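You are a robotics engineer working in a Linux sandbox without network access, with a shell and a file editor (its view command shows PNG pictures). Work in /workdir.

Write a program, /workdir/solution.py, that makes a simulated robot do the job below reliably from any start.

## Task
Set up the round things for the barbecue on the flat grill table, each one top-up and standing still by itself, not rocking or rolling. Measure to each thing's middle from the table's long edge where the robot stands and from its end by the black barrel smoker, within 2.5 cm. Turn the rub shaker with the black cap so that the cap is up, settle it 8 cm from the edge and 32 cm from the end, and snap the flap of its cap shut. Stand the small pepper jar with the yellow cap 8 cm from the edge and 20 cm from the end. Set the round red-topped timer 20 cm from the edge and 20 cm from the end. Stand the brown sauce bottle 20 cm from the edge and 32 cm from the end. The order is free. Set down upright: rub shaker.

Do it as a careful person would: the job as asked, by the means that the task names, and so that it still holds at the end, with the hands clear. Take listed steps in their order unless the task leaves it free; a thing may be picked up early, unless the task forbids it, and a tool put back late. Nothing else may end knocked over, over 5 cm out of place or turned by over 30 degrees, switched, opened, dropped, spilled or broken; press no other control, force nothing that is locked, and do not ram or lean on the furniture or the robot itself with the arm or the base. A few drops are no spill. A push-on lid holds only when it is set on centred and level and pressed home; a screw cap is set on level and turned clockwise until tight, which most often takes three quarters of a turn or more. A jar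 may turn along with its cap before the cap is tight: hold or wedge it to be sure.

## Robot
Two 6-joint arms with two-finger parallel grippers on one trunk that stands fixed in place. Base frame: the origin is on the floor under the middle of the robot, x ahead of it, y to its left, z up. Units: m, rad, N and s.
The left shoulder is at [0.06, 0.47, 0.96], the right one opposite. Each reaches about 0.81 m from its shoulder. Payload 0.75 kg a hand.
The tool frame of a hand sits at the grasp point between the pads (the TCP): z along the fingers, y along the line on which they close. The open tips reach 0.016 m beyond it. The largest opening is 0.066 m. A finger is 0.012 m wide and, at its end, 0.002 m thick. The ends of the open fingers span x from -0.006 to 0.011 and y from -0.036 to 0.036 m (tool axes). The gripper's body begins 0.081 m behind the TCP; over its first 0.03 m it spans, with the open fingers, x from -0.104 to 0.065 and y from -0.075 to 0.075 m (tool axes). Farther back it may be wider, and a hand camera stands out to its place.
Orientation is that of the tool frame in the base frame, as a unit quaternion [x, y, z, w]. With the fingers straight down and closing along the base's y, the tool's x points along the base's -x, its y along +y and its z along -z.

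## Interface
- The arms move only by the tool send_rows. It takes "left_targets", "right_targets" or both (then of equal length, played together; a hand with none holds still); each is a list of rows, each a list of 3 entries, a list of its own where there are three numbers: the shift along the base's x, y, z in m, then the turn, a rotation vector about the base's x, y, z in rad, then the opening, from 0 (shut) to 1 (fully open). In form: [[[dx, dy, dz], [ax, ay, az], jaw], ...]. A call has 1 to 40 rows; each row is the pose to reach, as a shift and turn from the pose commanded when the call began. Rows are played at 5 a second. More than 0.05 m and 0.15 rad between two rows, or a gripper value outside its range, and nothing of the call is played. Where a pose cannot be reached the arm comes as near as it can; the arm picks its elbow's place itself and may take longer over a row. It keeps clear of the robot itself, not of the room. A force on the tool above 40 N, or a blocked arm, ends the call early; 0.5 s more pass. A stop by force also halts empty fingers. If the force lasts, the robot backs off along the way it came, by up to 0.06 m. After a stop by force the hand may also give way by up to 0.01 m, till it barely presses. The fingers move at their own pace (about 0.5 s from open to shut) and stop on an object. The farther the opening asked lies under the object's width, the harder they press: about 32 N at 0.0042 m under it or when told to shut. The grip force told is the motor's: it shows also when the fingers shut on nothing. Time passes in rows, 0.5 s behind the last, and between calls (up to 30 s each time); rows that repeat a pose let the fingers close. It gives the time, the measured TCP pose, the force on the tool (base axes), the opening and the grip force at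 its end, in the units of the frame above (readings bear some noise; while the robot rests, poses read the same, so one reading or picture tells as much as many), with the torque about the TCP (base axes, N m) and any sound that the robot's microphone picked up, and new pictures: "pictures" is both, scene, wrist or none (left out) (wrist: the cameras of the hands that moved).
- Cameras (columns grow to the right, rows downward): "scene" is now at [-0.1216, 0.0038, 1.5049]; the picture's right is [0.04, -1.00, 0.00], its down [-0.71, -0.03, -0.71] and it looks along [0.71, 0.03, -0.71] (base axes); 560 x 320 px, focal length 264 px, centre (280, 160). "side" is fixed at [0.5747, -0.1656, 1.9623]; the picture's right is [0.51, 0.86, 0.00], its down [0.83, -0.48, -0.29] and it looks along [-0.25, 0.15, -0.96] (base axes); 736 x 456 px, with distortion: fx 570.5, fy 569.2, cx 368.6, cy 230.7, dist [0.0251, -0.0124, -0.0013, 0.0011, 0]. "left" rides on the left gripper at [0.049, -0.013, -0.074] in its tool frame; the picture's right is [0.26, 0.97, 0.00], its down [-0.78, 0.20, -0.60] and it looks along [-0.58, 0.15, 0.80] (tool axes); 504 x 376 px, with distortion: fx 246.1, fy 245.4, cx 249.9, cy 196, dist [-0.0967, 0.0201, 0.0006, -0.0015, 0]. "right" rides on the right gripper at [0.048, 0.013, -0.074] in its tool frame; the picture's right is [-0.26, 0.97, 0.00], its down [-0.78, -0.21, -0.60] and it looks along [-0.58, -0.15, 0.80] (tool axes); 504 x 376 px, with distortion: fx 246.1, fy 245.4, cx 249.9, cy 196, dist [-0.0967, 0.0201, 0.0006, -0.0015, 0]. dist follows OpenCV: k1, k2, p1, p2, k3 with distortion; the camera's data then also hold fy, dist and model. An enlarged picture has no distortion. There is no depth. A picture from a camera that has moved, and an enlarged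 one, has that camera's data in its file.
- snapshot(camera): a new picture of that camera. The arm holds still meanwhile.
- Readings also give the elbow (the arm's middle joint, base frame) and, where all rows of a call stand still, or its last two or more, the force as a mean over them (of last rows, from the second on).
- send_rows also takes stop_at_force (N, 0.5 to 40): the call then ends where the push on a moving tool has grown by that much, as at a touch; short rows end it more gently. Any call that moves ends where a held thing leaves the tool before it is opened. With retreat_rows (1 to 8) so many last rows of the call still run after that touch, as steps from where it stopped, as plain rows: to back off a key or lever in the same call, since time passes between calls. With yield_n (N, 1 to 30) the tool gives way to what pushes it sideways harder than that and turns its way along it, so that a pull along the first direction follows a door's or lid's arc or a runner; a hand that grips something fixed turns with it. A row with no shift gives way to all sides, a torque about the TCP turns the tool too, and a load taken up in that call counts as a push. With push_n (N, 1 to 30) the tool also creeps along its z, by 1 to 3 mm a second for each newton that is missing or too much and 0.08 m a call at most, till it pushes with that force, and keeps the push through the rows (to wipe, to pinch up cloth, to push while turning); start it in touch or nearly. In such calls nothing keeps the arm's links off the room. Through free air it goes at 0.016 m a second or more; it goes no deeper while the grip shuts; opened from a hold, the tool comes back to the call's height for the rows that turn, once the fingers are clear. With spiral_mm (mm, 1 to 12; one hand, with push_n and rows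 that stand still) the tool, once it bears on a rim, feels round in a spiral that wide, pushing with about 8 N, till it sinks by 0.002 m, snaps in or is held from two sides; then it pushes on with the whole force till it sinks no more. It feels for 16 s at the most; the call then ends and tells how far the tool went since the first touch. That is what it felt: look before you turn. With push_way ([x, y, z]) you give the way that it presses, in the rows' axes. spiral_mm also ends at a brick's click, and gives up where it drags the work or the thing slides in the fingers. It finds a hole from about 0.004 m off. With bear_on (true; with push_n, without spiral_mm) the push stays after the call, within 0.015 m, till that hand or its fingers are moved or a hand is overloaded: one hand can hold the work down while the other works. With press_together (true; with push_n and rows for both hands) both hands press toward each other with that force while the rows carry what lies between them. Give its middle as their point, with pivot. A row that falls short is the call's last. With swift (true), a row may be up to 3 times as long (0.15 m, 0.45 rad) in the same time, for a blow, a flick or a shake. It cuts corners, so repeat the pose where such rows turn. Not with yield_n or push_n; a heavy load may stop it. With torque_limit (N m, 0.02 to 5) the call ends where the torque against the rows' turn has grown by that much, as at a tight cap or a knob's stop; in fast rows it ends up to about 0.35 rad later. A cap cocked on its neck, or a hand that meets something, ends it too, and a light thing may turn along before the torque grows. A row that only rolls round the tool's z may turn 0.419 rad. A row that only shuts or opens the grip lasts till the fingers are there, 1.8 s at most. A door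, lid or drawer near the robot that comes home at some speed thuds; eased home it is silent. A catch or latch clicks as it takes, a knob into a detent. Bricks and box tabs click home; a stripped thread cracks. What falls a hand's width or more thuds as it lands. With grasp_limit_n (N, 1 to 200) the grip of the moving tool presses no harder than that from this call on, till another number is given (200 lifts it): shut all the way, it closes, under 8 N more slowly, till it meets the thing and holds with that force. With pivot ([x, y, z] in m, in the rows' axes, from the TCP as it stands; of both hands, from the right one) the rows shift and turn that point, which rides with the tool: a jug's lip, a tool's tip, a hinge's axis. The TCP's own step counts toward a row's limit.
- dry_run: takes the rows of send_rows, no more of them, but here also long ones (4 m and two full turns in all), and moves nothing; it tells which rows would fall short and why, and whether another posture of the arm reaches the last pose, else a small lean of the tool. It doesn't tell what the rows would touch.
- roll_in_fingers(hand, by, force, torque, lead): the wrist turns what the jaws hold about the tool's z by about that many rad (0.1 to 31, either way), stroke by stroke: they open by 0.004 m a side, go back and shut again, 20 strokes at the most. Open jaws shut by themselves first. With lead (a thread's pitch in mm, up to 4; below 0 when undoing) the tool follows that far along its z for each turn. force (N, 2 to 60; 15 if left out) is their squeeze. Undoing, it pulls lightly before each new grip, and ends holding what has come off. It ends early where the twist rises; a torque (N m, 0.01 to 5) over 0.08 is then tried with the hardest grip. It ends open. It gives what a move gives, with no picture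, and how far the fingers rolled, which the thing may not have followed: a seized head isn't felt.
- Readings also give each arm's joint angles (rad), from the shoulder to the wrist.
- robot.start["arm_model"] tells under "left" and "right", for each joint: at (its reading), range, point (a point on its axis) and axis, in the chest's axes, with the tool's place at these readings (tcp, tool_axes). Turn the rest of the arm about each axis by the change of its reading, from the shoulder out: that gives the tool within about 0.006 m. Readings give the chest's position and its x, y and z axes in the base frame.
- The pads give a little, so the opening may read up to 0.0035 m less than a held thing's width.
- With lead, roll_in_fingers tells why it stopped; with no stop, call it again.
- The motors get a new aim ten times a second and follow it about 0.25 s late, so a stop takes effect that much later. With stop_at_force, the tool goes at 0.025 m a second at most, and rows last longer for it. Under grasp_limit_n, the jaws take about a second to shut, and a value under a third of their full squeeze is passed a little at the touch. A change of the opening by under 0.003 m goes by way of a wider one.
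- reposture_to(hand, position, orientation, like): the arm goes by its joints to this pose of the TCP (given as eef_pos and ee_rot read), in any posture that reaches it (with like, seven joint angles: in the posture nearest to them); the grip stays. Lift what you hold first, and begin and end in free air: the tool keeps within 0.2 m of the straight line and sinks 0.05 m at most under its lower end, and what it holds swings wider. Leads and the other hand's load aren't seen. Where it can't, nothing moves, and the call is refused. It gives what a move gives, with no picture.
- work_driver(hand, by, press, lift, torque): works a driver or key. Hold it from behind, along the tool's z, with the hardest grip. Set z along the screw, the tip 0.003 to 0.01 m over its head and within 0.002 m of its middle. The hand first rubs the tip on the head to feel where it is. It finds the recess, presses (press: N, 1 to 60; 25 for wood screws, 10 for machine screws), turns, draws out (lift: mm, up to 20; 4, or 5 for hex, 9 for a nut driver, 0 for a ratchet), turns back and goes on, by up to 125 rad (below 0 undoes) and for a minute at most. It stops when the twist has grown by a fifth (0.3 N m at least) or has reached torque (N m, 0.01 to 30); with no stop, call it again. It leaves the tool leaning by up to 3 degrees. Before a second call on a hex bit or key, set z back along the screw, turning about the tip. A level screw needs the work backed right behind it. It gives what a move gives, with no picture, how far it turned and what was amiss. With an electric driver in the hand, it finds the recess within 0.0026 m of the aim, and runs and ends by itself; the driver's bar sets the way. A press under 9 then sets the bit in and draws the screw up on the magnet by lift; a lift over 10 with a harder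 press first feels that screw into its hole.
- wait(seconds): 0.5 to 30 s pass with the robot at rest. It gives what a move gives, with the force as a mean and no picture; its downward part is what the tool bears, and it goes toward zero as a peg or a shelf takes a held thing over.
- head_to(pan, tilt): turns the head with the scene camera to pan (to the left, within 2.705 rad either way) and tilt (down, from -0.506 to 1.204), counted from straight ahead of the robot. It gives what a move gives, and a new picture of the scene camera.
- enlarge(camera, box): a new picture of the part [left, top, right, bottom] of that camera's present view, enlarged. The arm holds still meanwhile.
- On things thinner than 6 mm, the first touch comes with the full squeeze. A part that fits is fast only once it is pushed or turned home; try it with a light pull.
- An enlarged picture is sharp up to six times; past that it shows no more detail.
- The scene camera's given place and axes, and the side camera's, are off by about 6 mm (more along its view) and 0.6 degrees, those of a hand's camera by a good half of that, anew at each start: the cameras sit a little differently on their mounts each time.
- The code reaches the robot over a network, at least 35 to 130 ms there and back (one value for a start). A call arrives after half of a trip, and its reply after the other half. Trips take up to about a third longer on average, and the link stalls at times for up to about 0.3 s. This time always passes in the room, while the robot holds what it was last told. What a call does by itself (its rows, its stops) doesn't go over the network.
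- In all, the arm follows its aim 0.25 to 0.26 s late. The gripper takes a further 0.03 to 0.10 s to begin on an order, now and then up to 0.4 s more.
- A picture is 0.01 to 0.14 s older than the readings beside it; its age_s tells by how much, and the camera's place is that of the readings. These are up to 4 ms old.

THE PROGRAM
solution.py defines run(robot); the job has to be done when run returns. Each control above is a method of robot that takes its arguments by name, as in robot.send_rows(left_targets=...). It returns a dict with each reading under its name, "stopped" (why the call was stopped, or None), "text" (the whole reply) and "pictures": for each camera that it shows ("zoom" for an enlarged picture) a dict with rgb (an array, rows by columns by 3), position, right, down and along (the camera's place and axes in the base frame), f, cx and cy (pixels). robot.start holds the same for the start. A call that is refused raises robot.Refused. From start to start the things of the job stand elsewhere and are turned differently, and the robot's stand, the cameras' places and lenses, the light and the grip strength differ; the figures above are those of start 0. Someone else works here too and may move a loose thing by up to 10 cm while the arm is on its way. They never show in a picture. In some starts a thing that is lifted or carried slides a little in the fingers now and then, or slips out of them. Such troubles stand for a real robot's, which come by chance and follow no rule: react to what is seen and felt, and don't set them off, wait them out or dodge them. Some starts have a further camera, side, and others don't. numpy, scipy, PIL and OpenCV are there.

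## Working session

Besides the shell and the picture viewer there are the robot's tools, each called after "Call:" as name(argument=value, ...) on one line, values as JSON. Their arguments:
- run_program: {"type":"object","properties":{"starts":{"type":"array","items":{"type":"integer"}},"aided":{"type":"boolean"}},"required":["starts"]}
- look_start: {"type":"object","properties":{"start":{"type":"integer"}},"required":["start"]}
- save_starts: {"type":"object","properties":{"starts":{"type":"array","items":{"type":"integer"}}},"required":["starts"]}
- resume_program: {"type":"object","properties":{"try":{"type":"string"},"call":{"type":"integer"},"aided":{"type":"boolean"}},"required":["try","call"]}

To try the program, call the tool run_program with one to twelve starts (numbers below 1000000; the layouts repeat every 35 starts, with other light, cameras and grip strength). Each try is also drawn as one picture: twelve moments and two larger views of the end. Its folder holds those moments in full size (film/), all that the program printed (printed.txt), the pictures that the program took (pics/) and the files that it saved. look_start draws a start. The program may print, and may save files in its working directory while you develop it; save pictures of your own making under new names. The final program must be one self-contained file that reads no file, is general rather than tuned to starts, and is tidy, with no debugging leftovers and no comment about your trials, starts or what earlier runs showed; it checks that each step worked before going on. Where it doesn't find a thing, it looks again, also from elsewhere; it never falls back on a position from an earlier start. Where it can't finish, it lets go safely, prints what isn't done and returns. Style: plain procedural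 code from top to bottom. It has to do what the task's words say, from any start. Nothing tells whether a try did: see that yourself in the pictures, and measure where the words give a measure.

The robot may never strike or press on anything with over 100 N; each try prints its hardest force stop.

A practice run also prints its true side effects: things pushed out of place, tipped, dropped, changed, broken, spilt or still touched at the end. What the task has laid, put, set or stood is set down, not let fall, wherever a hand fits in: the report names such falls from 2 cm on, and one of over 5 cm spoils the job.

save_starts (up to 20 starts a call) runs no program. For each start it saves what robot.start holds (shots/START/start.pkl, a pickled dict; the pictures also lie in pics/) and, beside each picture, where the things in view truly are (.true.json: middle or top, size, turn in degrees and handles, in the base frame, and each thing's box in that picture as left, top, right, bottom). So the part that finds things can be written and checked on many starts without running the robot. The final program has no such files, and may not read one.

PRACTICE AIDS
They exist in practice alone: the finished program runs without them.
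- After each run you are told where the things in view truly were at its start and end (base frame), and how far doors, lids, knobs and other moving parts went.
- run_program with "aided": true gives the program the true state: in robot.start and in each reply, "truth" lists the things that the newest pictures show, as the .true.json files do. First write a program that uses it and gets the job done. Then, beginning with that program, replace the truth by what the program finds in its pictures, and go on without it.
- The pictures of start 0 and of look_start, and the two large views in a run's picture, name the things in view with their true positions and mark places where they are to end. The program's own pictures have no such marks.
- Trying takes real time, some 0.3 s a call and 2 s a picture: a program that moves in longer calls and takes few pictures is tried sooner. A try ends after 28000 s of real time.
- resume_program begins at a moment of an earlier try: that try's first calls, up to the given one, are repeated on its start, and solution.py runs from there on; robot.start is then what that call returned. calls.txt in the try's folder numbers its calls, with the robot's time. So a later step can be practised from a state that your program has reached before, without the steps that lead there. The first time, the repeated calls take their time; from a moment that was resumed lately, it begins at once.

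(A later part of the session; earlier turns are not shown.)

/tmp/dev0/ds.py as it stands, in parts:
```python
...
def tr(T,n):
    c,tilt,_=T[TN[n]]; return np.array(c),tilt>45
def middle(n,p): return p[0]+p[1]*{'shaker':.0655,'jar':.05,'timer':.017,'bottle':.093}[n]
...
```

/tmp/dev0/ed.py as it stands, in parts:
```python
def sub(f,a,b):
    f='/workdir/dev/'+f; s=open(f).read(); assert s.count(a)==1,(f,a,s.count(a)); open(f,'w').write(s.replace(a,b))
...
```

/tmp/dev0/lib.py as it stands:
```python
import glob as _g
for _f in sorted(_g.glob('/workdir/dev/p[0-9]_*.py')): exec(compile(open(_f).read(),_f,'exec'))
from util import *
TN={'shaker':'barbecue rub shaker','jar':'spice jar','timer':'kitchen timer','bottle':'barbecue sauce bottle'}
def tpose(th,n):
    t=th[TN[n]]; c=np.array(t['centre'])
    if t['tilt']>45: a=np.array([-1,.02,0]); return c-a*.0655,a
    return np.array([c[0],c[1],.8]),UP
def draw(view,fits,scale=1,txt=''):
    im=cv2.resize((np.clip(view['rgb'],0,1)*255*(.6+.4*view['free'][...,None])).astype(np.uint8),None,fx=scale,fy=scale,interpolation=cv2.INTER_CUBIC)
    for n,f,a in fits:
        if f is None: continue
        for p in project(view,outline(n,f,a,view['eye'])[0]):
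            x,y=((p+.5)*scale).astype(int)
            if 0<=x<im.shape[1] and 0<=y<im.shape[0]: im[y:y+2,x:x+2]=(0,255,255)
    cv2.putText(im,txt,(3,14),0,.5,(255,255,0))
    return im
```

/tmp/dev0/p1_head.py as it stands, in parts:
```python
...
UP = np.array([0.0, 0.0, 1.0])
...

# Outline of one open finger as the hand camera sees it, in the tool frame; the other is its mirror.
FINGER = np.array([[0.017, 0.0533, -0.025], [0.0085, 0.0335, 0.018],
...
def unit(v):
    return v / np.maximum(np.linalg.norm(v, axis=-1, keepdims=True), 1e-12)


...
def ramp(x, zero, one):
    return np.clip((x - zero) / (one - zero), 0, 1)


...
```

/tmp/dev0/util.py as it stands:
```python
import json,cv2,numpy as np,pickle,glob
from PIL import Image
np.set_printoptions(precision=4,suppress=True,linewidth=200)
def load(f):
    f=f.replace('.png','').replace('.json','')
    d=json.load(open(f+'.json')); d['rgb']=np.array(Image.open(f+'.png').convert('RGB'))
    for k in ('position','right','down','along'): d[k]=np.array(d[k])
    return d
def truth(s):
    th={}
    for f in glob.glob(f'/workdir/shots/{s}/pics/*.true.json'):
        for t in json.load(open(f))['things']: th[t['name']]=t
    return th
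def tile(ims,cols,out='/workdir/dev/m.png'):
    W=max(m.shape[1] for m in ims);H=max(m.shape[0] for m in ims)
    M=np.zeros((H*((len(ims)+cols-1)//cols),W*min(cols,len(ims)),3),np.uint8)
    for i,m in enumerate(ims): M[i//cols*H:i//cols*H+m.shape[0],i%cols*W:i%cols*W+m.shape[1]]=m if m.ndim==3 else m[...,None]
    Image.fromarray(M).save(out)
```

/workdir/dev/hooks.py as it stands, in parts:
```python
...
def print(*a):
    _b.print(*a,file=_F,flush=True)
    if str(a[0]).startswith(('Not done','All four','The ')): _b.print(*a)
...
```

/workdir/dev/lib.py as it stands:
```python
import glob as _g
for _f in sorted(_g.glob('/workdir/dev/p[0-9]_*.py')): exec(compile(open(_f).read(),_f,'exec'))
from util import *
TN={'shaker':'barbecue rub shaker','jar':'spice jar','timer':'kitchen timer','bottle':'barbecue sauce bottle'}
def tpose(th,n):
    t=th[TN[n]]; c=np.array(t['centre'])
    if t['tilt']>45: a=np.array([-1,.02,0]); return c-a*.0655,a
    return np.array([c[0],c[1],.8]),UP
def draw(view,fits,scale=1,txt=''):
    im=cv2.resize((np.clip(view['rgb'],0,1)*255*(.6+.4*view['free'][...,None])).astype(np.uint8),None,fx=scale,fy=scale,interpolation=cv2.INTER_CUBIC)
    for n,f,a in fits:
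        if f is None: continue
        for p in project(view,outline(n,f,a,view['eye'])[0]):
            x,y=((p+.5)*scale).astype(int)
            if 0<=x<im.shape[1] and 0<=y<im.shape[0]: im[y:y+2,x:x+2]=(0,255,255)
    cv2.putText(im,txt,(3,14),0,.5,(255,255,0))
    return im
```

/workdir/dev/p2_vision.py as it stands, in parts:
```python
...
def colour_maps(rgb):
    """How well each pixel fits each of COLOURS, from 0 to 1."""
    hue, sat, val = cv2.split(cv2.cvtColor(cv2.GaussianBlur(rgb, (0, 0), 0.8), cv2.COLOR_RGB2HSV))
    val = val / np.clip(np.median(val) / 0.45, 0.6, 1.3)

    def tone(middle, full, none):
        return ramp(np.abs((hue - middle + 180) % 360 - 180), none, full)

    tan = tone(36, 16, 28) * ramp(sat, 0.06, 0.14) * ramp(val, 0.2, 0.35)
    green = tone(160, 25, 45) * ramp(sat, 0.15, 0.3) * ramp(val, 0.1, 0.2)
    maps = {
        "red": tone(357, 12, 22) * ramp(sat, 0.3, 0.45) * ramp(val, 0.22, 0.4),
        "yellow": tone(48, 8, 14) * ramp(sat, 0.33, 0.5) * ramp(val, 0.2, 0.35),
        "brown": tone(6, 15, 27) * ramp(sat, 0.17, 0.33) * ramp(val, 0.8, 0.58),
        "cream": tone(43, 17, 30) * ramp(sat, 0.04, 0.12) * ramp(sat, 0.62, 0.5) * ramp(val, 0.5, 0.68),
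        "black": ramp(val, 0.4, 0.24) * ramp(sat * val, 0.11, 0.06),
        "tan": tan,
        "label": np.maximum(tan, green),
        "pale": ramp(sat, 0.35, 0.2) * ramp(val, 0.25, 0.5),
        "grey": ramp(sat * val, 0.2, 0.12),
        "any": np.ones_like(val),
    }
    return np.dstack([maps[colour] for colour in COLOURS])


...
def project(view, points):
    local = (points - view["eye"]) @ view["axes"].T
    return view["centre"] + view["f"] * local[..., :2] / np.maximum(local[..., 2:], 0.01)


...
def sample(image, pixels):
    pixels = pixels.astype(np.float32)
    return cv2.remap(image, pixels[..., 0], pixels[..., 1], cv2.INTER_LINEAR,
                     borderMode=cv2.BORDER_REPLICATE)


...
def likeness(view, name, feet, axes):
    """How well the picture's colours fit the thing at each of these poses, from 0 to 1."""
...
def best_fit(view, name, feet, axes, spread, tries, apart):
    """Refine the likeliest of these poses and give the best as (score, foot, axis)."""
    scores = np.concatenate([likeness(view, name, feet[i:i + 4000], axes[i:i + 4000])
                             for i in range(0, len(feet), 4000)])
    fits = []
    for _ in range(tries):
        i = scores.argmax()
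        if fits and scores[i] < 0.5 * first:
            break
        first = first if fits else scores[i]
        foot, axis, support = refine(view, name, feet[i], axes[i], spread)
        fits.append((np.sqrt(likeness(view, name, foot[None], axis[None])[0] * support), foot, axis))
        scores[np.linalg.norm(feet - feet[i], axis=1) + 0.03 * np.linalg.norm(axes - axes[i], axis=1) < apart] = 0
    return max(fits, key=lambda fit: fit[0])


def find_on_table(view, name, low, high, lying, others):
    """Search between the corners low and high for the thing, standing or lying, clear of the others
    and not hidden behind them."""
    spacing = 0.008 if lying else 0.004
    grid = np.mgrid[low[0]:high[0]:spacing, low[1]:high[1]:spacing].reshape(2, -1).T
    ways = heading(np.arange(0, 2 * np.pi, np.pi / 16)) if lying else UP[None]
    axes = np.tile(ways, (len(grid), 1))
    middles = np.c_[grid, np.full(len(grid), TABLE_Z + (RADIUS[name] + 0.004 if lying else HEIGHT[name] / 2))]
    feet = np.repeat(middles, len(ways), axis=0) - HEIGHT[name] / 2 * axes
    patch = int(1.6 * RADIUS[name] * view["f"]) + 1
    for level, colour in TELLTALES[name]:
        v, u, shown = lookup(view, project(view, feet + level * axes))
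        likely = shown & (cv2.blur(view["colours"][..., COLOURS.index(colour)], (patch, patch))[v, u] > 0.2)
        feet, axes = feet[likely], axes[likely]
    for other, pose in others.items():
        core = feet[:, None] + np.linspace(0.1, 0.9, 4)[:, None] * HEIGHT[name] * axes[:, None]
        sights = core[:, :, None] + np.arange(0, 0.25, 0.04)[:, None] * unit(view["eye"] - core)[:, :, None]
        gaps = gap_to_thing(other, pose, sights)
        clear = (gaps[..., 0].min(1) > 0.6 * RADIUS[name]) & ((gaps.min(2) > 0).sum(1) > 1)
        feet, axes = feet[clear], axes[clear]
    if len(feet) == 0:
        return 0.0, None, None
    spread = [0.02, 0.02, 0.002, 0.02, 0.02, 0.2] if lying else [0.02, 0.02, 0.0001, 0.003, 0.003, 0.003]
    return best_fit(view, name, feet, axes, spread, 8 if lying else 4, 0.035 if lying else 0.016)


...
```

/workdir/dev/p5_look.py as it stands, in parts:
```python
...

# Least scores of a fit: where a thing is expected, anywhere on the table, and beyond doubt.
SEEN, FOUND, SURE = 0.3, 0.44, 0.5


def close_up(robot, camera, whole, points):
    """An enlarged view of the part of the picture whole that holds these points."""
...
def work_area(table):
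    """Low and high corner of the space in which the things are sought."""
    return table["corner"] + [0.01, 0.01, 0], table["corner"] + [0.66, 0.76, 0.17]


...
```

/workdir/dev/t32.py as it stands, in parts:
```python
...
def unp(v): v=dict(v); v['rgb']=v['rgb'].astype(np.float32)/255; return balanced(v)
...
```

```bash
cd /workdir/dev; cat p4_plan.py p6_handle.py
```

```text
# ---------------------------------------------------------------- planning

# Height on the thing's axis at which it is held, and the fingers' slants that suit it.
GRIP = {"shaker": 0.072, "jar": 0.060, "timer": 0.026, "bottle": 0.156}
SLANTS = {"shaker": (0.55, 0.4, 0.7), "jar": (0.85, 0.7, 1.0, 0.55, 1.15),
          "timer": (0.95, 0.8, 1.1, 1.25, 0.68), "bottle": (0.65, 0.5, 0.8, 0.35, 0.2)}
LYING_GRIP = {"shaker": 0.072, "jar": 0.064, "timer": 0.036, "bottle": 0.1}
LYING_SLANTS = (0.4, 0.25, 0.1, 0.55, 0.7, 0.85)
LOOKS = (0.14, 0.08, 0.047)  # distances before the grasp at which the hand camera looks
BACK_OFF = 0.065
COST_LIMITS = (12, 36)  # the highest cost of a move: as a rule, and where nothing else is left
MAP_MARGIN, MAP_CELL, MAP_SIZE = 0.1, 0.004, (220, 260)  # the grid on which clutter is noted

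# Balls that cover the open hand: x, y, z in the tool frame and radius. The fingers come first.
FINGER_BALLS = [(x, y * side, z, r) for side in (1, -1) for x, y, z, r in (
    (0.003, 0.035, 0.011, 0.006), (0.002, 0.040, -0.005, 0.011),
    (0.0, 0.046, -0.026, 0.018), (0.0, 0.053, -0.052, 0.024))]
BODY_BALLS = [(0, y, -0.1, 0.028) for y in (-0.055, -0.02, 0.02, 0.055)] + [
    (0, 0.056, -0.078, 0.025), (0, -0.056, -0.078, 0.025), (0.05, 0.011, -0.08, 0.016),
    (0.05, -0.011, -0.08, 0.016), (-0.045, 0, -0.115, 0.025), (-0.078, 0, -0.108, 0.032),
    (0, 0, -0.145, 0.035), (0, 0, -0.2, 0.035)]
HAND_BALLS = np.array(FINGER_BALLS + BODY_BALLS)


def gap_to_clutter(table, points):
    """Distance to whatever else is on the table."""
    cells = np.rint((points[..., :2] - table["corner"][:2] + MAP_MARGIN) / MAP_CELL).astype(int)
    i, j = np.moveaxis(np.clip(cells, 0, np.array(MAP_SIZE) - 1), -1, 0)
    return np.min([np.hypot(gaps[i, j], np.maximum(points[..., 2] - TABLE_Z - height, 0))
                   for height, gaps in table["clutter"].items()], axis=0)


def crowding(gaps, wanted, least):
    """Cost of the narrowest gap in each path: none beyond wanted, endless under least."""
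    gap = gaps.reshape(len(gaps), -1).min(1)
    return np.where(gap < least, np.inf, (np.maximum(wanted - gap, 0) / wanted) ** 2)


def path_cost(table, things, hand, paths, own=None, load=None):
    """How awkward or crowded each path of joint angles is. The fingers may touch the thing own;
    load holds the balls of a carried thing."""
    tcps, frames, elbows = arm_pose(hand, paths)
    balls = HAND_BALLS if load is None else np.vstack([HAND_BALLS, load])
    wrists = tcps - WRIST_TO_TCP * frames[..., 2]
    forearm = wrists[:, :, None] + np.array([0.17, 0.34, 0.5])[:, None] * (elbows - wrists)[:, :, None]
    points = np.concatenate([tcps[:, :, None] + balls[:, :3] @ np.swapaxes(frames, -1, -2), forearm], axis=2)
    radii = np.append(balls[:, 3], [0.037] * 3)
    cost = np.zeros(len(paths))
    for name, pose in things.items():
        gaps = gap_to_thing(name, pose, points) - radii
        if name == own:
            cost += crowding(gaps[..., len(FINGER_BALLS):], 0.012, 0.002)
        else:
            cost += 6 * crowding(gaps, 0.03, 0.003)
    heights = points[..., 2] - TABLE_Z
    cost += crowding(heights - radii, 0.008, 0.002)
    cost += crowding(gap_to_clutter(table, points) - radii, 0.012, -np.inf)
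    cost += 3 * crowding(np.maximum(points[..., 0] - 0.19, heights - 0.033) - radii, 0.04, 0.026)
    cost += crowding(np.minimum(paths - JOINT_LOW, JOINT_HIGH - paths), 0.15, 0) * 0.6
    cost += 8 * crowding(paths[..., 2] - JOINT_LOW[2], 0.7, 0)  # a straight elbow's friction trips the force stop
    cost += crowding(1 - np.abs(np.diff(paths, axis=1)), 0.5, 0)
    return cost + 0.05 * np.abs(paths[..., 3]).max(1)


def grasp_frames(axis, ways, slant, flip):
    """Tool frames that come at an axis along ways, slanted towards the thing's foot."""
    z = np.cos(slant) * ways - np.sin(slant) * axis
    y = flip * np.cross(axis, ways)
    return np.stack([np.cross(y, z), y, z], axis=-1)


def backing_paths(hand, tcp, frames, distance):
    """For each frame, the joint angles from tcp back along the fingers, and a little way up."""
    backs = np.linspace(0, distance, 6)[:, None]
    tcps = np.concatenate([tcp - backs * frames[:, None, :, 2],
                           tcp - distance * frames[:, None, :, 2] + 0.04 * UP], axis=1)
    return joints_for(hand, tcps, frames[:, None])


def load_balls(name, foot, axis):
    """Small balls around a held thing whose foot and axis are given in the tool frame."""
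    across = unit(np.cross(axis, [0, 1, 0]))
    angles = np.arange(8)[:, None] * np.pi / 4
    ring = RADIUS[name] * (np.cos(angles) * across + np.sin(angles) * np.cross(axis, across))
    points = (foot + np.linspace(0, HEIGHT[name], 4)[:, None, None] * axis + ring).reshape(-1, 3)
    return np.c_[points, np.zeros(len(points))]


def plan_carry(table, others, hand, load, start, end):
    """The cheapest low way between two tool poses for a held thing: (cost, joint angles)."""
    t = np.linspace(0, 1, 21)[:, None]
    frames = turn(t * turn_between(start[1], end[1])) @ start[1]
    hang = -(frames[:, 2] @ load[:, :3].T).min(1)
    aside = unit(np.cross(UP, end[0] - start[0]))
    options = list(itertools.product((0.025, 0.042, 0.08, 0.125, 0.165, 0.22), (0, -0.05, 0.05, -0.1, 0.1, -0.16, 0.16)))
    paths = []
    for lift, bow in options:
        tcps = start[0] + t * (end[0] - start[0]) + bow * np.sin(np.pi * t) * aside
        tcps[:, 2] = TABLE_Z + lift + hang
        paths.append(joints_for(hand, tcps, frames))
    costs = path_cost(table, others, hand, np.array(paths), load=load)
    costs += [8 * lift + 2 * (lift > 0.05) + 2 * abs(bow) for lift, bow in options]
    return costs.min(), paths[costs.argmin()]


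def plan_put(table, others, move, grip, start):
    """The cheapest way from the tool pose start to stand the thing as it is held: (cost, joint angles, TCP)."""
    name, hand, axis = move["name"], move["hand"], move["put"] @ grip["axis"]
    upright = turn(unit(np.cross(axis, UP)) * np.arccos(min(axis[2], 1))) @ move["put"]
    twists = np.arange(-17, 18) * np.pi / 18
    frames = turn(twists[:, None] * UP) @ upright
    goals = move["spot"] - frames @ grip["foot"]
    costs = np.abs(twists) + path_cost(table, {**others, name: (move["spot"], UP)}, hand,
                                       backing_paths(hand, goals[:, None], frames, BACK_OFF), name)
    load, options = load_balls(name, grip["foot"], grip["axis"]), []
    for i in np.argsort(costs)[:5]:
        cost, path = plan_carry(table, others, hand, load, start, (goals[i], frames[i]))
        options.append((costs[i] + cost, path, goals[i]))
    return min(options, key=lambda option: option[0])


def plan_move(table, things, name, spot, limit):
    """The cheapest way to stand a thing on spot, or None if each costs more than limit."""
    foot, axis = things[name]
    others = {other: pose for other, pose in things.items() if other != name}
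    around = heading(np.arange(0, 2 * np.pi, np.pi / 18))
    if standing(things[name]):
        level, ways, slants, flips, bias = GRIP[name], around, SLANTS[name], (1,), np.zeros(len(around))
    else:
        rolls = np.array([0, -0.2, 0.2, -0.4, 0.4])
        ways = turn(rolls[:, None] * axis) @ unit(axis * axis[2] - UP)
        level, slants, flips, bias = LYING_GRIP[name], LYING_SLANTS, (1, -1), 12 * rolls ** 2
    start, end = foot + level * axis, spot + level * UP
    pairs = []
    for hand, slant, flip in itertools.product(HANDS, slants, flips):
        picks, puts = grasp_frames(axis, ways, slant, flip), grasp_frames(UP, around, slant, flip)
        pick_costs = path_cost(table, things, hand, backing_paths(hand, start, picks, LOOKS[0]), name) + bias
        for tried in table["failed"]:
            if tried["hand"] == hand and np.linalg.norm(tried["start"] - start) < 0.015:
                pick_costs += 1.5 * (picks[:, :, 2] @ tried["pick"][:, 2] > 0.96)
        if np.isinf(pick_costs.min()):
            continue
        put_costs = path_cost(table, {**others, name: (spot, UP)}, hand,
                              backing_paths(hand, end, puts, BACK_OFF), name)
        twist = np.arccos(np.clip(ways @ around.T, -1, 1))
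        costs = pick_costs[:, None] + put_costs + 0.1 * twist + 0.6 * abs(slant - slants[0])
        pairs += [(costs[i, j], hand, picks[i], puts[j])
                  for i in np.argsort(costs.min(1))[:3] for j in np.argsort(costs[i])[:3]]
    best = None
    for cost, hand, pick, put in sorted(pairs, key=lambda pair: pair[0])[:30]:
        if cost + 0.25 >= limit:
            break
        load = load_balls(name, pick.T @ (foot - start), pick.T @ axis)
        cost += plan_carry(table, others, hand, load, (start, pick), (end, put))[0]
        cost += path_cost(table, things, hand, way_down(hand, start - LOOKS[0] * pick[:, 2], pick)[None])[0]
        if cost < limit:
            limit, best = cost, {"cost": cost, "name": name, "hand": hand, "level": level, "start": start,
                                 "spot": spot, "pick": pick, "put": put}
    return best


def place_of(table, name):
    from_edge, from_end = PLACES[name]
    return table["corner"] + from_edge * table["inward"] + from_end * table["lengthwise"]


def is_free(things, name, spot, room):
    return all(gap_to_thing(other, pose, spot + 0.02 * UP) > RADIUS[name] + room
               for other, pose in things.items() if other != name)


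def plan_order(table, things, names, limit):
    """The cheapest order in which to place these things: its cost, its first move and the things left over."""
    known = {}

    def cheapest(left):
        if left not in known:
            scene = {**things, **{name: (place_of(table, name), UP) for name in set(names) - left}}
            known[left] = (limit * len(left), None, left)
            for name in names:
                if name not in left or not is_free(scene, name, place_of(table, name), 0.012):
                    continue
                move = plan_move(table, scene, name, place_of(table, name), limit)
                if move:
                    cost, _, over = cheapest(left - {name})
                    if move["cost"] + cost < known[left][0] - 0.1:
                        known[left] = (move["cost"] + cost, move, over)
                if known[left][0] < 1.3 * len(left):
                    break
        return known[left]

    return cheapest(frozenset(names))


def bare_spots(table, things, name):
    """Spots clear of everything, the places included, on which the thing can wait; the nearest first."""
    spots = [table["corner"] + a * table["inward"] + b * table["lengthwise"]
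             for a in np.arange(0.08, 0.42, 0.055) for b in np.arange(0.09, 0.66, 0.055)]
    places = {other: (place_of(table, other), UP) for other in PLACES}
    return sorted((spot for spot in spots if gap_to_clutter(table, spot) > RADIUS[name] + 0.015
                   and np.linalg.norm(spot - things[name][0]) > 0.05
                   and is_free(things, name, spot, 0.04) and is_free(places, name, spot, 0.02)),
                  key=lambda spot: np.linalg.norm(spot - things[name][0]))


def plan_aside(table, things, names, stuck, limit):
    """A move of a stuck thing to a bare spot after which fewer are stuck, or None."""
    moves = []
    for name in sorted(stuck):
        for spot in bare_spots(table, things, name):
            move = plan_move(table, things, name, spot, limit)
            if move:
                cost, _, over = plan_order(table, {**things, name: (spot, UP)}, names, limit)
                moves += [(move["cost"] + cost, move)] if len(over) < len(stuck) else []
            if len(moves) > 3:
                break
    return min(moves, key=lambda pair: pair[0])[1] if moves else None


def can_move(table, things, name, limit):
    spots = [place_of(table, name)] + bare_spots(table, things, name)
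    return any(plan_move(table, things, name, spot, limit) for spot in spots)


def plan_room(table, things, name, limit):
    """A move that takes a neighbour out of the way of a thing that is hemmed in, or None."""
    others = sorted(set(things) - {name})
    for blockers in itertools.chain(*(itertools.combinations(others, count) for count in (1, 2, 3))):
        rest = {other: pose for other, pose in things.items() if other not in blockers}
        for other in blockers if can_move(table, rest, name, limit) else []:
            for spot in bare_spots(table, things, other):
                move = gap_to_thing(name, things[name], spot) > 0.13 and plan_move(table, things, other, spot, limit)
                if move and can_move(table, {**rest, other: (spot, UP)}, name, limit):
                    return move
    return None


def plan_next(table, things, names):
    """The next move towards standing these things on their places, or None."""
    for limit in COST_LIMITS:
        _, move, stuck = plan_order(table, things, names, limit)
        if not stuck:
            break
        detour = plan_aside(table, things, names, stuck, limit) or plan_room(table, things, min(stuck), limit)
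        if detour:
            return detour
    return move


# ---------------------------------------------------------------- handling

# Openings that the fingers may read when they hold each thing.
HELD_WIDTH = {"shaker": (0.044, 0.059), "jar": (0.03, 0.047), "timer": (0.052, 0.0645), "bottle": (0.034, 0.0635)}


def merge_looks(looks, axis):
    """Where a point lies by the arm's readings, and the small turn by which they misread the hand.

    Each look holds the TCP, the point and the thing's axis as they appeared from the hand camera,
    and the error to expect in that axis.
    """
    rows, values = [np.c_[np.zeros((3, 3)), np.eye(3)] / 0.05], [np.zeros(3)]
    for tcp, point, seen_axis, doubt in looks:
        error = 0.0003 + 0.012 * np.linalg.norm(point - tcp)
        rows += [np.c_[np.eye(3), np.cross(point - tcp, -np.eye(3)).T] / error,
                 np.c_[np.zeros((3, 3)), np.cross(axis, -np.eye(3)).T] / doubt]
        values += [point / error, (seen_axis - axis) / doubt]
    solution = np.linalg.lstsq(np.vstack(rows), np.concatenate(values), rcond=None)[0]
    return solution[:3], turn(solution[3:])


def look_at(robot, state, hand, name, pose, level, looks):
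    """Add a look at the point at this level of the thing's axis; gives merge_looks, or None if unseen."""
    foot, axis = pose
    point, skew = merge_looks(looks, axis) if looks else (foot + level * axis, np.eye(3))
    tcp = read_pose(state, hand)[0]
    expected = tcp + skew @ (point - level * axis - tcp)
    score, foot, seen_axis = find_near(hand_view(robot, state, hand), name, expected, skew @ axis,
                                       0.01 if looks else 0.03)
    if score < SEEN:
        return None
    doubt = 0.05 if name == "shaker" and standing(pose) else 0.02  # its pale label blends with the table
    looks.append((tcp, foot + level * seen_axis, seen_axis, doubt))
    return merge_looks(looks, axis)


def back_away(robot, state, hand, distance):
    tcp, frame = read_pose(state, hand)
    move_to(robot, state, hand, tcp - distance * frame[:, 2], frame, 0.015)


def take(robot, state, table, things, move):
    """Come at the thing under the hand camera's guidance and grip it; gives the grip, or None."""
    name, hand, frame, level = move["name"], move["hand"], move["pick"], move["level"]
    point, axis, skew, looks = move["start"], things[name][1], np.eye(3), []
    if not reach_for(robot, state, hand, point - LOOKS[0] * frame[:, 2], frame):
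        return None
    for back in LOOKS:
        if looks and not move_to(robot, state, hand, point - back * frame[:, 2], skew @ frame, within=0.003):
            return None
        if shifted_things(robot, state, table, things):
            return None
        merged = look_at(robot, state, hand, name, things[name], level, looks)
        if merged is None or np.linalg.norm(merged[0] - move["start"]) > 0.045:
            return None
        point, skew = merged
    aim = point - (0 if standing(things[name]) else 0.004) * frame[:, 2]  # keeps the tips off what it lies on
    if not (move_to(robot, state, hand, aim - 0.036 * frame[:, 2], skew @ frame, 0.008, within=0.0015)
            and move_to(robot, state, hand, aim, skew @ frame, 0.008)):
        return None
    tcp = read_pose(state, hand)[0]
    if np.linalg.norm(tcp - aim) > 0.01:
        return None
    set_jaw(robot, state, hand, 0.0, 4)
    if not holds(state, hand, name):
        return None
    return {"foot": frame.T @ (point - tcp) * [1, 0, 1] - level * frame.T @ axis, "axis": frame.T @ axis,
            "skew": frame.T @ skew @ frame, "offset": point - move["start"], "view": tool_view(robot, state, hand)}


def holds(state, hand, name):
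    return HELD_WIDTH[name][0] < state["reply"][hand + "_width"] < HELD_WIDTH[name][1]


def has_slid(robot, state, hand, name, grip):
    """Look at the held thing. If it has slid or turned in the fingers, bring grip up to date and tell so."""
    view = tool_view(robot, state, hand)
    foot, axis = track_held(grip["view"], view, name, grip["foot"], grip["axis"])
    slid = np.linalg.norm(axis - grip["axis"]) > 0.1 or abs(foot @ axis - grip["foot"] @ grip["axis"]) > 0.007
    if slid:
        grip.update(view=view, foot=foot, axis=axis)
    return slid


def lower_until_borne(robot, state, hand, depth):
    """Go down in small steps until something stops the hand, then ease off to a light touch."""
    start, frame = read_pose(state, hand)
    for sunk in np.arange(0.004, depth, 0.004):
        tcp = read_pose(state, hand)[0]
        move_to(robot, state, hand, np.append(start[:2], tcp[2] - 0.004), frame, 0.004)
        short = sunk - (start - read_pose(state, hand)[0])[2]
        if short > 0.006:
            return send_poses(robot, state, hand, [tcp, tcp + (short - 0.003) * UP], [frame, frame])
    return False


def carry(robot, state, table, things, move, grip):
    """Carry the held thing to just above its spot, and set it right again if it slides on the way.

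    Tells whether it got there.
    """
    name, hand = move["name"], move["hand"]
    things = {**things, **shifted_things(robot, state, table, things, name)}
    others = {other: pose for other, pose in things.items() if other != name}
    tcp, frame = read_pose(state, hand)
    going = (is_free(others, name, move["spot"], 0.008)
             and move_to(robot, state, hand, tcp + 0.025 * UP, frame, 0.01, within=0.006))
    for leg in range(4):
        if not (going and holds(state, hand, name)):
            break
        if not has_slid(robot, state, hand, name, grip) and leg > 0:
            return True
        tcp, frame = read_pose(state, hand)
        cost, path, goal = plan_put(table, others, move, grip, (tcp - grip["offset"], frame @ grip["skew"].T))
        if np.isinf(cost):
            break
        tcps, frames, _ = arm_pose(hand, path)
        tcps, frames = tcps + grip["offset"], frames @ grip["skew"]
        going = (move_to(robot, state, hand, tcps[0], frames[0], 0.01, within=0.006) and holds(state, hand, name)
                 and follow(robot, state, hand, joints_for(hand, tcps, frames), 0.018) and holds(state, hand, name)
                 and move_to(robot, state, hand, goal + grip["offset"] + 0.016 * UP, frames[-1], 0.008, within=0.003))
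    return False


def let_go(robot, state, hand):
    """Lower whatever the hand holds until it is borne, open the fingers and take the hand away."""
    if state["jaw"][hand] < 1 and state["reply"][hand + "_width"] > 0.003:
        lower_until_borne(robot, state, hand, read_pose(state, hand)[0][2] - TABLE_Z)
        set_jaw(robot, state, hand, 1.0, 6)
    if read_pose(state, hand)[0][2] < TABLE_Z + 0.25:
        back_away(robot, state, hand, BACK_OFF)
    park(robot, state, hand)
    if state["jaw"][hand] < 1:
        set_jaw(robot, state, hand, 1.0)


def move_thing(robot, state, table, things, move):
    """Make one planned move; tells whether the thing was stood on its spot."""
    grip = take(robot, state, table, things, move)
    arrived = bool(grip) and carry(robot, state, table, things, move, grip)
    let_go(robot, state, move["hand"])
    if arrived:
        table["last"][move["name"]] = (move["spot"], UP)
    else:
        table["failed"].append(move)
    return arrived
```

```bash
cd /workdir/dev; cat ds.py t33.py; ls /tmp/heads.pkl
```

```text
import sys,time; sys.path.insert(0,'dev')
from lib import *
import lib,os
def surveys(pat='runs/01[1-9]_*'):
    for d in sorted(glob.glob(pat)):
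        if not os.path.exists(d+'/log.pkl'): continue
        k=0
        for e in pickle.load(open(d+'/log.pkl','rb')):
            if e[0]=='find' and len(e[2][0])==4 and e[4]:
                v=dict(e[1]); v['rgb']=v['rgb'].astype(np.float32)/255; v=balanced(v); k+=1
                yield d[5:],k,v,e[2],e[3],e[4]
def tr(T,n):
    c,tilt,_=T[TN[n]]; return np.array(c),tilt>45
def middle(n,p): return p[0]+p[1]*{'shaker':.0655,'jar':.05,'timer':.017,'bottle':.093}[n]
if __name__=='__main__':
  for run,k,v,a,r,T in surveys():
    out=[]
    for n in TN:
        if TN[n] not in T: continue
        c,ly=tr(T,n)
        if n not in r: out.append('%s MISSING'%n); continue
        if np.linalg.norm(middle(n,r[n])-c)>.035: out.append('%s OFF %s'%(n,((middle(n,r[n])-c)*1e3).round()))
    if out: print(run,k,out)
from t32 import *
S={s[0][5:]:s for s in pickle.load(open('/tmp/heads.pkl','rb'))}
ims=[]
for item in sys.argv[1].split():
    tag,n,*cols=item.split(':'); _,table,v,T=S[tag]; v=unp(v); c,ly=tr(T,n); u,w=project(v,c).astype(int); r=int(v['f']*(.085 if n!='bottle' else .125)/np.linalg.norm(c-v['eye']))
    crop=lambda x:cv2.resize((np.clip(cv2.copyMakeBorder(x,200,200,200,200,0)[w+200-r:w+200+r,u+200-r:u+200+r],0,1)*255).astype(np.uint8),(190,190),interpolation=cv2.INTER_CUBIC)
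    im=crop(v['rgb']*(.6+.4*v['free'][...,None])); cv2.putText(im,tag,(2,12),0,.45,(0,255,255)); ims.append(im)
    for col in cols: ims.append(crop(v['colours'][...,COLOURS.index(col)]))
tile(ims,int(sys.argv[2]))
/tmp/heads.pkl
```

```bash
cd /workdir; export OMP_NUM_THREADS=1 OPENBLAS_NUM_THREADS=1; cat > dev/t34.py <<'E'
from t32 import *
S={s[0][5:]:s for s in pickle.load(open('/tmp/heads.pkl','rb'))}
for item in sys.argv[1].split():
    tag,n=item.split(':'); _,table,v,T=S[tag]; v=unp(v); c,ly=tr(T,n); low,high=work_area(table)
    print(tag,n,'truth',c.round(3),ly,'corner',table['corner'].round(3))
    for l in (ly,not ly):
        s,f,a=find_on_table(v,n,low,high,l,{})
        print('  lying' if l else '  standing',round(s,2),None if f is None else ((middle(n,(f,a))-c)*1e3).round(),None if f is None else a.round(2))
    c2,_=tr(T,'timer'); s,f,a=find_on_table(v,'timer',low,high,False,{}); print('  timer off',((middle('timer',(f,a))-c2)*1e3).round())
E
cat dev/lib.py | head -30; timeout 300 python3 dev/t34.py "86a:shaker 90a:shaker 21a:shaker"
```

```text
import glob as _g
for _f in sorted(_g.glob('/workdir/dev/p[0-9]_*.py')): exec(compile(open(_f).read(),_f,'exec'))
from util import *
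TN={'shaker':'barbecue rub shaker','jar':'spice jar','timer':'kitchen timer','bottle':'barbecue sauce bottle'}
def tpose(th,n):
    t=th[TN[n]]; c=np.array(t['centre'])
    if t['tilt']>45: a=np.array([-1,.02,0]); return c-a*.0655,a
    return np.array([c[0],c[1],.8]),UP
def draw(view,fits,scale=1,txt=''):
    im=cv2.resize((np.clip(view['rgb'],0,1)*255*(.6+.4*view['free'][...,None])).astype(np.uint8),None,fx=scale,fy=scale,interpolation=cv2.INTER_CUBIC)
    for n,f,a in fits:
        if f is None: continue
        for p in project(view,outline(n,f,a,view['eye'])[0]):
            x,y=((p+.5)*scale).astype(int)
            if 0<=x<im.shape[1] and 0<=y<im.shape[0]: im[y:y+2,x:x+2]=(0,255,255)
    cv2.putText(im,txt,(3,14),0,.5,(255,255,0))
    return im
86a shaker truth [ 0.366 -0.056  0.834] True corner [ 0.207 -0.619  0.8  ]
  lying 0.42 [ 326. -101.   -3.] [-0.98  0.22  0.  ]
  standing 0.28 [-151. -539.   32.] [0. 0. 1.]
  timer off [-8.  8. -0.]
90a shaker truth [0.366 0.044 0.834] True corner [ 0.204 -0.536  0.8  ]
  lying 0.4 [ 300. -119.   -3.] [-0.99 -0.13 -0.  ]
  standing 0.23 [-144. -571.   31.] [0. 0. 1.]
  timer off [ 0. -5. -0.]
21a shaker truth [0.366 0.144 0.834] True corner [ 0.197 -0.441  0.8  ]
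  lying 0.37 [ 332. -513.   -1.] [-0.01 -1.   -0.01]
  standing 0.35 [ 140. -236.   31.] [-0.  0.  1.]
  timer off [ 2. -5.  0.]
```

```bash
cd /workdir; export OMP_NUM_THREADS=1 OPENBLAS_NUM_THREADS=1; cat > dev/t35.py <<'E'
from t32 import *
S={s[0][5:]:s for s in pickle.load(open('/tmp/heads.pkl','rb'))}
ims=[]
for item in sys.argv[1].split():
    tag,n=item.split(':'); _,table,v,T=S[tag]; v=unp(v); c,ly=tr(T,n); low,high=work_area(table)
    s,f,a=find_on_table(v,n,low,high,ly,{})
    s2,f2,a2=find_on_table(v,n,c-.04,c+.04,ly,{})
    print(tag,s,s2,v['rgb'].shape,T[TN[n]])
    ims.append(draw(v,[(n,f,a),(n,f2,a2)],1.4,tag))
tile(ims,2)
E
timeout 300 python3 dev/t35.py "86a:shaker 90a:shaker 21a:shaker 54a:shaker"
```

```text
86a 0.4201605437831769 0.5775022493640386 (320, 560, 3) ((0.366, -0.056, 0.834), 90, None)
90a 0.4028580109674191 0.5725263854640545 (320, 560, 3) ((0.366, 0.044, 0.834), 90, None)
21a 0.36988289430067384 0.6263720771759778 (320, 560, 3) ((0.366, 0.144, 0.834), 90, None)
54a 0.6217782594652042 0.6218900810383645 (320, 560, 3) ((0.416, 0.294, 0.834), 90, None)
```

View /workdir/dev/m.png

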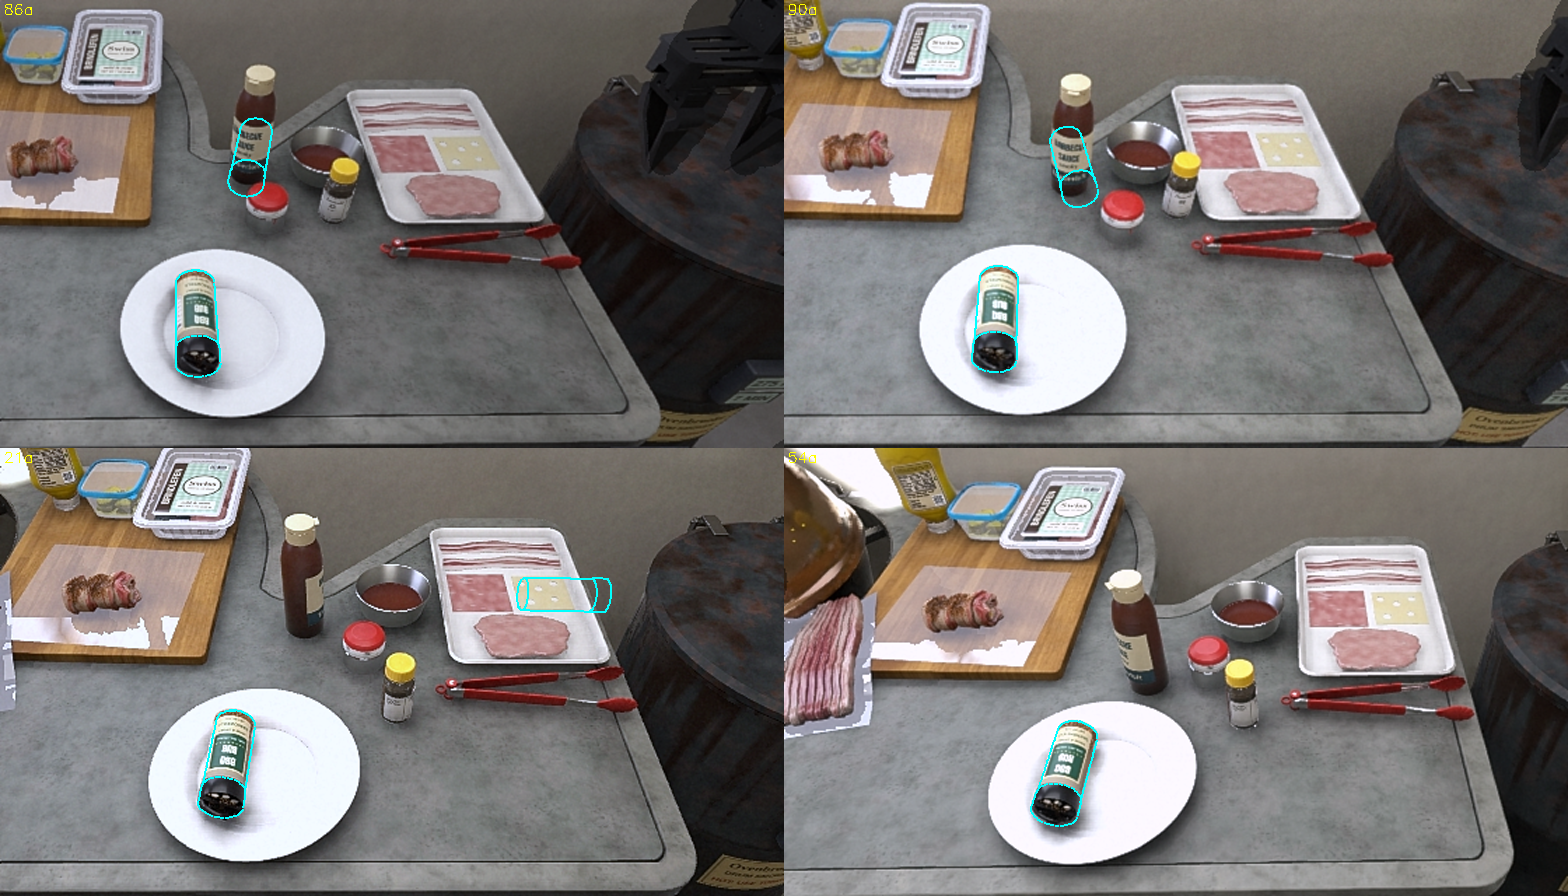

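```bash
cd /workdir; export OMP_NUM_THREADS=1 OPENBLAS_NUM_THREADS=1; cat > dev/t36.py <<'E'
from t32 import *
S={s[0][5:]:s for s in pickle.load(open('/tmp/heads.pkl','rb'))}
_r=lib.refine
for item in sys.argv[1].split():
    tag,n=item.split(':'); _,table,v,T=S[tag]; v=unp(v); c,ly=tr(T,n); low,high=work_area(table)
    def rf(view,name,f,a,sp):
        F,A,s=_r(view,name,f,a,sp)
        print('   from',((middle(n,(f,a))-c)*1e3).round(),a.round(2),likeness(view,name,f[None],a[None]).round(2),'to',((middle(n,(F,A))-c)*1e3).round(),A.round(2),likeness(view,name,F[None],A[None]).round(2),round(s,2))
        return F,A,s
    lib.refine=rf
    print(tag); find_on_table(v,n,low,high,ly,{}); print(' local'); find_on_table(v,n,c-.04,c+.04,ly,{})
E
timeout 300 python3 dev/t36.py "86a:shaker 21a:shaker"
```

```text
86a
   from [ 334. -114.   -2.] [-0.92  0.38  0.  ] [0.67] to [ 349. -113.   -3.] [-0.93  0.36  0.  ] [0.46] 0.23
   from [ 323. -486.   -2.] [-0. -1.  0.] [0.63] to [ 326. -487.   -1.] [ 0.03 -1.   -0.01] [0.63] 0.19
   from [ 324. -518.   -2.] [-0.2  -0.98  0.  ] [0.6] to [ 326. -515.   -2.] [-0.02 -1.   -0.  ] [0.57] 0.12
   from [ 341. -119.   -2.] [-0.71 -0.71  0.  ] [0.58] to [ 339. -114.   -3.] [-0.67 -0.74  0.  ] [0.49] 0.18
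   from [ 269. -227.   -2.] [-0.71  0.71  0.  ] [0.57] to [ 279. -234.   -2.] [-0.73  0.68 -0.01] [0.51] 0.2
   from [ 350. -112.   -2.] [-0.92 -0.38  0.  ] [0.56] to [ 347. -103.   -3.] [-0.8  -0.6   0.01] [0.5] 0.21
   from [318. -98.  -2.] [-0.98  0.2   0.  ] [0.56] to [ 326. -101.   -3.] [-0.98  0.22  0.  ] [0.68] 0.26
   from [ 294. -240.   -2.] [-0.92 -0.38  0.  ] [0.55] to [ 295. -232.   -3.] [-0.89 -0.46  0.  ] [0.51] 0.24
 local
   from [-5.  8. -2.] [-1.  0.  0.] [0.56] to [-1.  2. -9.] [-1.    0.01  0.05] [0.56] 0.59
   from [-5. -9. -2.] [-0.98  0.2   0.  ] [0.51] to [-2. -6. -5.] [-0.99  0.15  0.02] [0.55] 0.42
   from [-37. -16.  -2.] [-1.  0.  0.] [0.38] to [-34.  -9.  -3.] [-1.  0.  0.] [0.31] 0.16
   from [27. -8. -2.] [-1.  0.  0.] [0.36] to [30. -7. -4.] [-1.   -0.05  0.01] [0.35] 0.18
   from [19. 17. -2.] [-0.98 -0.2   0.  ] [0.35] to [20.  6. -1.] [-1.   -0.05 -0.03] [0.39] 0.29
   from [-37.   1.  -2.] [-0.98 -0.2   0.  ] [0.3] to [-31.   4.  -4.] [-1.   -0.03  0.01] [0.29] 0.28
21a
   from [ 324. -119.   -2.] [-1.  0.  0.] [0.66] to [ 316. -120.   -3.] [-1.   -0.06  0.  ] [0.55] 0.25
   from [ 300. -102.   -2.] [-0.98 -0.2   0.  ] [0.62] to [312. -93.  -2.] [-1.   -0.06  0.  ] [0.5] 0.25
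   from [ 337. -524.   -2.] [-0. -1.  0.] [0.62] to [ 332. -513.   -1.] [-0.01 -1.   -0.01] [0.58] 0.24
   from [462.  58.  -2.] [ 0.98 -0.2   0.  ] [0.6] to [465.  69.  -3.] [ 0.99 -0.1   0.01] [0.5] 0.22
   from [472.  92.  -2.] [ 0.56 -0.83  0.  ] [0.59] to [468.  95.  -3.] [ 0.5  -0.87 -0.  ] [0.56] 0.19
   from [ 339. -104.   -2.] [-0.83  0.56  0.  ] [0.59] to [ 342. -106.   -3.] [-0.76  0.65  0.  ] [0.46] 0.2
   from [487.  67.  -2.] [ 0.71 -0.71  0.  ] [0.57] to [479.  69.  -3.] [ 0.69 -0.73 -0.01] [0.52] 0.18
   from [447.  59.  -2.] [ 0.83 -0.56  0.  ] [0.57] to [453.  54.  -2.] [ 0.88 -0.48  0.  ] [0.54] 0.18
 local
   from [-5.  0. -2.] [-1.  0.  0.] [0.6] to [-4. -2.  1.] [-1.    0.02  0.02] [0.64] 0.6
   from [ -5. -17.  -2.] [-0.98  0.2   0.  ] [0.57] to [-4. -2. -0.] [-1.    0.03  0.02] [0.65] 0.6
   from [-37.  -1.  -2.] [-0.98  0.2   0.  ] [0.42] to [-39.   1.  -5.] [-1.    0.08  0.03] [0.3] 0.32
   from [27. -1. -2.] [-0.98  0.2   0.  ] [0.4] to [31. -0. -3.] [-1.    0.09 -0.  ] [0.43] 0.29
   from [-5.  1. -2.] [-0.92 -0.38  0.  ] [0.37] to [-5.  1. -2.] [-0.99 -0.14 -0.  ] [0.42] 0.32
   from [-14. -10.  -2.] [-0.83  0.56  0.  ] [0.36] to [-5. -6. -3.] [-0.82  0.57 -0.01] [0.39] 0.21
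   from [27.  1. -2.] [-0.98 -0.2   0.  ] [0.35] to [29. -2. -2.] [-1.   -0.01 -0.  ] [0.43] 0.35
   from [-37.   1.  -2.] [-0.98 -0.2   0.  ] [0.32] to [-38.   1.  -5.] [-0.99 -0.13  0.05] [0.27] 0.26
```

```bash
cd /workdir/dev; cp -r /workdir/dev /tmp/dev_backup_$(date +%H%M) 2>/dev/null; python3 - <<'E'
from ed import *
sub('p2_vision.py','''    val = val / np.clip(np.median(val) / 0.45, 0.6, 1.3)
''','''    glare = ramp(val, 0.85, 0.97)  # overexposure turns yellow to lemon and cream to white
    val = val / np.clip(np.median(val) / 0.45, 0.6, 1.3)
''')
sub('p2_vision.py','''"yellow": tone(48, 8, 14) *''','''"yellow": tone(48 + 5 * glare, 8, 14) *''')
sub('p2_vision.py','''        "cream": tone(43, 17, 30) * ramp(sat, 0.04, 0.12) * ramp(sat, 0.62, 0.5) * ramp(val, 0.5, 0.68),
''','''        "cream": np.maximum(cream, 0.6 * glare) * ramp(sat, 0.62, 0.5),
''')
sub('p2_vision.py','''    green = tone(160''','''    cream = tone(43, 17, 30) * ramp(sat, 0.04, 0.12) * ramp(val, 0.5, 0.68)
    green = tone(160''')
sub('p2_vision.py','''    fits = []
    for _ in range(tries):
        i = scores.argmax()
        if fits and scores[i] < 0.5 * first:
            break
        first = first if fits else scores[i]
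''','''    fits, first = [], scores.max()
    for tried in range(tries):
        i = scores.argmax()
        if scores[i] < 0.5 * first or (tried > 4 and max(fit[0] for fit in fits) > SURE):
            break
''')
sub('p2_vision.py','''spread, 8 if lying else 4, 0.035''','''spread, 24 if lying else 6, 0.035''')
sub('p5_look.py','''# Least scores of a fit: where a thing is expected, anywhere on the table, and beyond doubt.
SEEN, FOUND, SURE = 0.3, 0.44, 0.5


''','')
sub('p1_head.py','''# Outline of one open finger''','''# Least scores of a fit: where a thing is expected, anywhere on the table, and beyond doubt.
SEEN, FOUND, SURE = 0.3, 0.44, 0.5

# Outline of one open finger''')
E
cd ..; export OMP_NUM_THREADS=1 OPENBLAS_NUM_THREADS=1; time timeout 560 python3 dev/t32.py
```

```text
shaker standing 25 score [0.42 0.49 0.54] margin [0.03 0.11 0.16] | low ['14z 0.42', '47z 0.47', '22z 0.48', '35z 0.50'] | close ['14z 0.03', '47z 0.08', '22z 0.10', '8z 0.11']
shaker lying 38 score [0.43 0.58 0.62] margin [0.2  0.28 0.36] | low ['90a 0.43', '20a 0.50', '51a 0.56', '37a 0.58'] | close ['90a 0.20', '23a 0.24', '20a 0.25', '40a 0.27']
jar standing 61 score [0.53 0.58 0.6 ] margin [-0.07  0.    0.06] | low ['47a 0.53', '54a 0.53', '59a 0.55', '54a 0.55'] | close ['54a -0.07', '54a -0.07', '44a -0.02', '59a -0.01']
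jar lying 2 score [0.59 0.59 0.59] margin [0.16 0.16 0.17] | low ['54z 0.59', '54m 0.60'] | close ['54z 0.16', '54m 0.18']
timer standing 63 score [0.59 0.64 0.66] margin [0.08 0.1  0.16] | low ['75a 0.59', '40a 0.61', '51z 0.62', '1a 0.63'] | close ['75a 0.08', '18a 0.09', '40a 0.09', '54a 0.09']
bottle standing 62 score [0.47 0.51 0.56] margin [0.08 0.14 0.2 ] | low ['23z 0.47', '21z 0.49', '45z 0.49', '24z 0.49'] | close ['54z 0.08', '51z 0.11', '20z 0.11', '16z 0.12']
bottle lying 1 score [0.6 0.6 0.6] margin [0.32 0.32 0.32] | low ['54m 0.60'] | close ['54m 0.32']
real	3m15.806s
user	5m16.182s
sys	0m2.896s
```

```bash
cd /workdir; export OMP_NUM_THREADS=1 OPENBLAS_NUM_THREADS=1; cat > dev/t37.py <<'E'
# value along the jar's height, over scenes
from t32 import *
S=pickle.load(open('/tmp/heads.pkl','rb')); A=[]; ims=[]
for tag,table,v,T in S:
    v=unp(v); c,ly=tr(T,'jar')
    if ly: continue
    s,f,a=find_on_table(v,'jar',c-.03,c+.03,False,{})
    front=unit((v['eye']-f)*[1,1,0]); zs=np.arange(.004,.086,.006); side=np.cross(UP,front)
    P=f+zs[:,None,None]*UP+.0213*(np.cos([-.6,0,.6])[:,None]*front+np.sin([-.6,0,.6])[:,None]*side)
    val=cv2.GaussianBlur(v['rgb'],(0,0),.8).max(2); val=val/np.clip(np.median(val)/.45,.6,1.3)
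    A.append(sample(val,project(v,P)).mean(1))
    u,w=project(v,c).astype(int); ims.append(cv2.resize((np.clip(v['rgb'][max(w-32,0):w+32,max(u-24,0):u+24],0,1)*255).astype(np.uint8),(96,128),interpolation=cv2.INTER_CUBIC))
A=np.array(A)
for z,col in zip(zs,A.T): print(round(z,3),np.percentile(col,[0,10,50,90,100]).round(2))
tile(ims,16)
E
timeout 300 python3 dev/t37.py
```

```text
0.004 [0.18 0.22 0.25 0.5  0.78]
0.01 [0.18 0.21 0.31 0.45 0.75]
0.016 [0.2  0.23 0.4  0.49 0.7 ]
0.022 [0.2  0.22 0.43 0.56 0.63]
0.028 [0.19 0.25 0.46 0.56 0.6 ]
0.034 [0.17 0.26 0.47 0.58 0.62]
0.04 [0.18 0.26 0.49 0.58 0.63]
0.046 [0.18 0.24 0.45 0.55 0.6 ]
0.052 [0.18 0.25 0.45 0.57 0.61]
0.058 [0.18 0.21 0.29 0.38 0.43]
0.064 [0.15 0.18 0.2  0.23 0.25]
0.07 [0.18 0.2  0.22 0.26 0.28]
0.076 [0.22 0.24 0.26 0.29 0.31]
0.082 [0.24 0.25 0.27 0.31 0.4 ]
```

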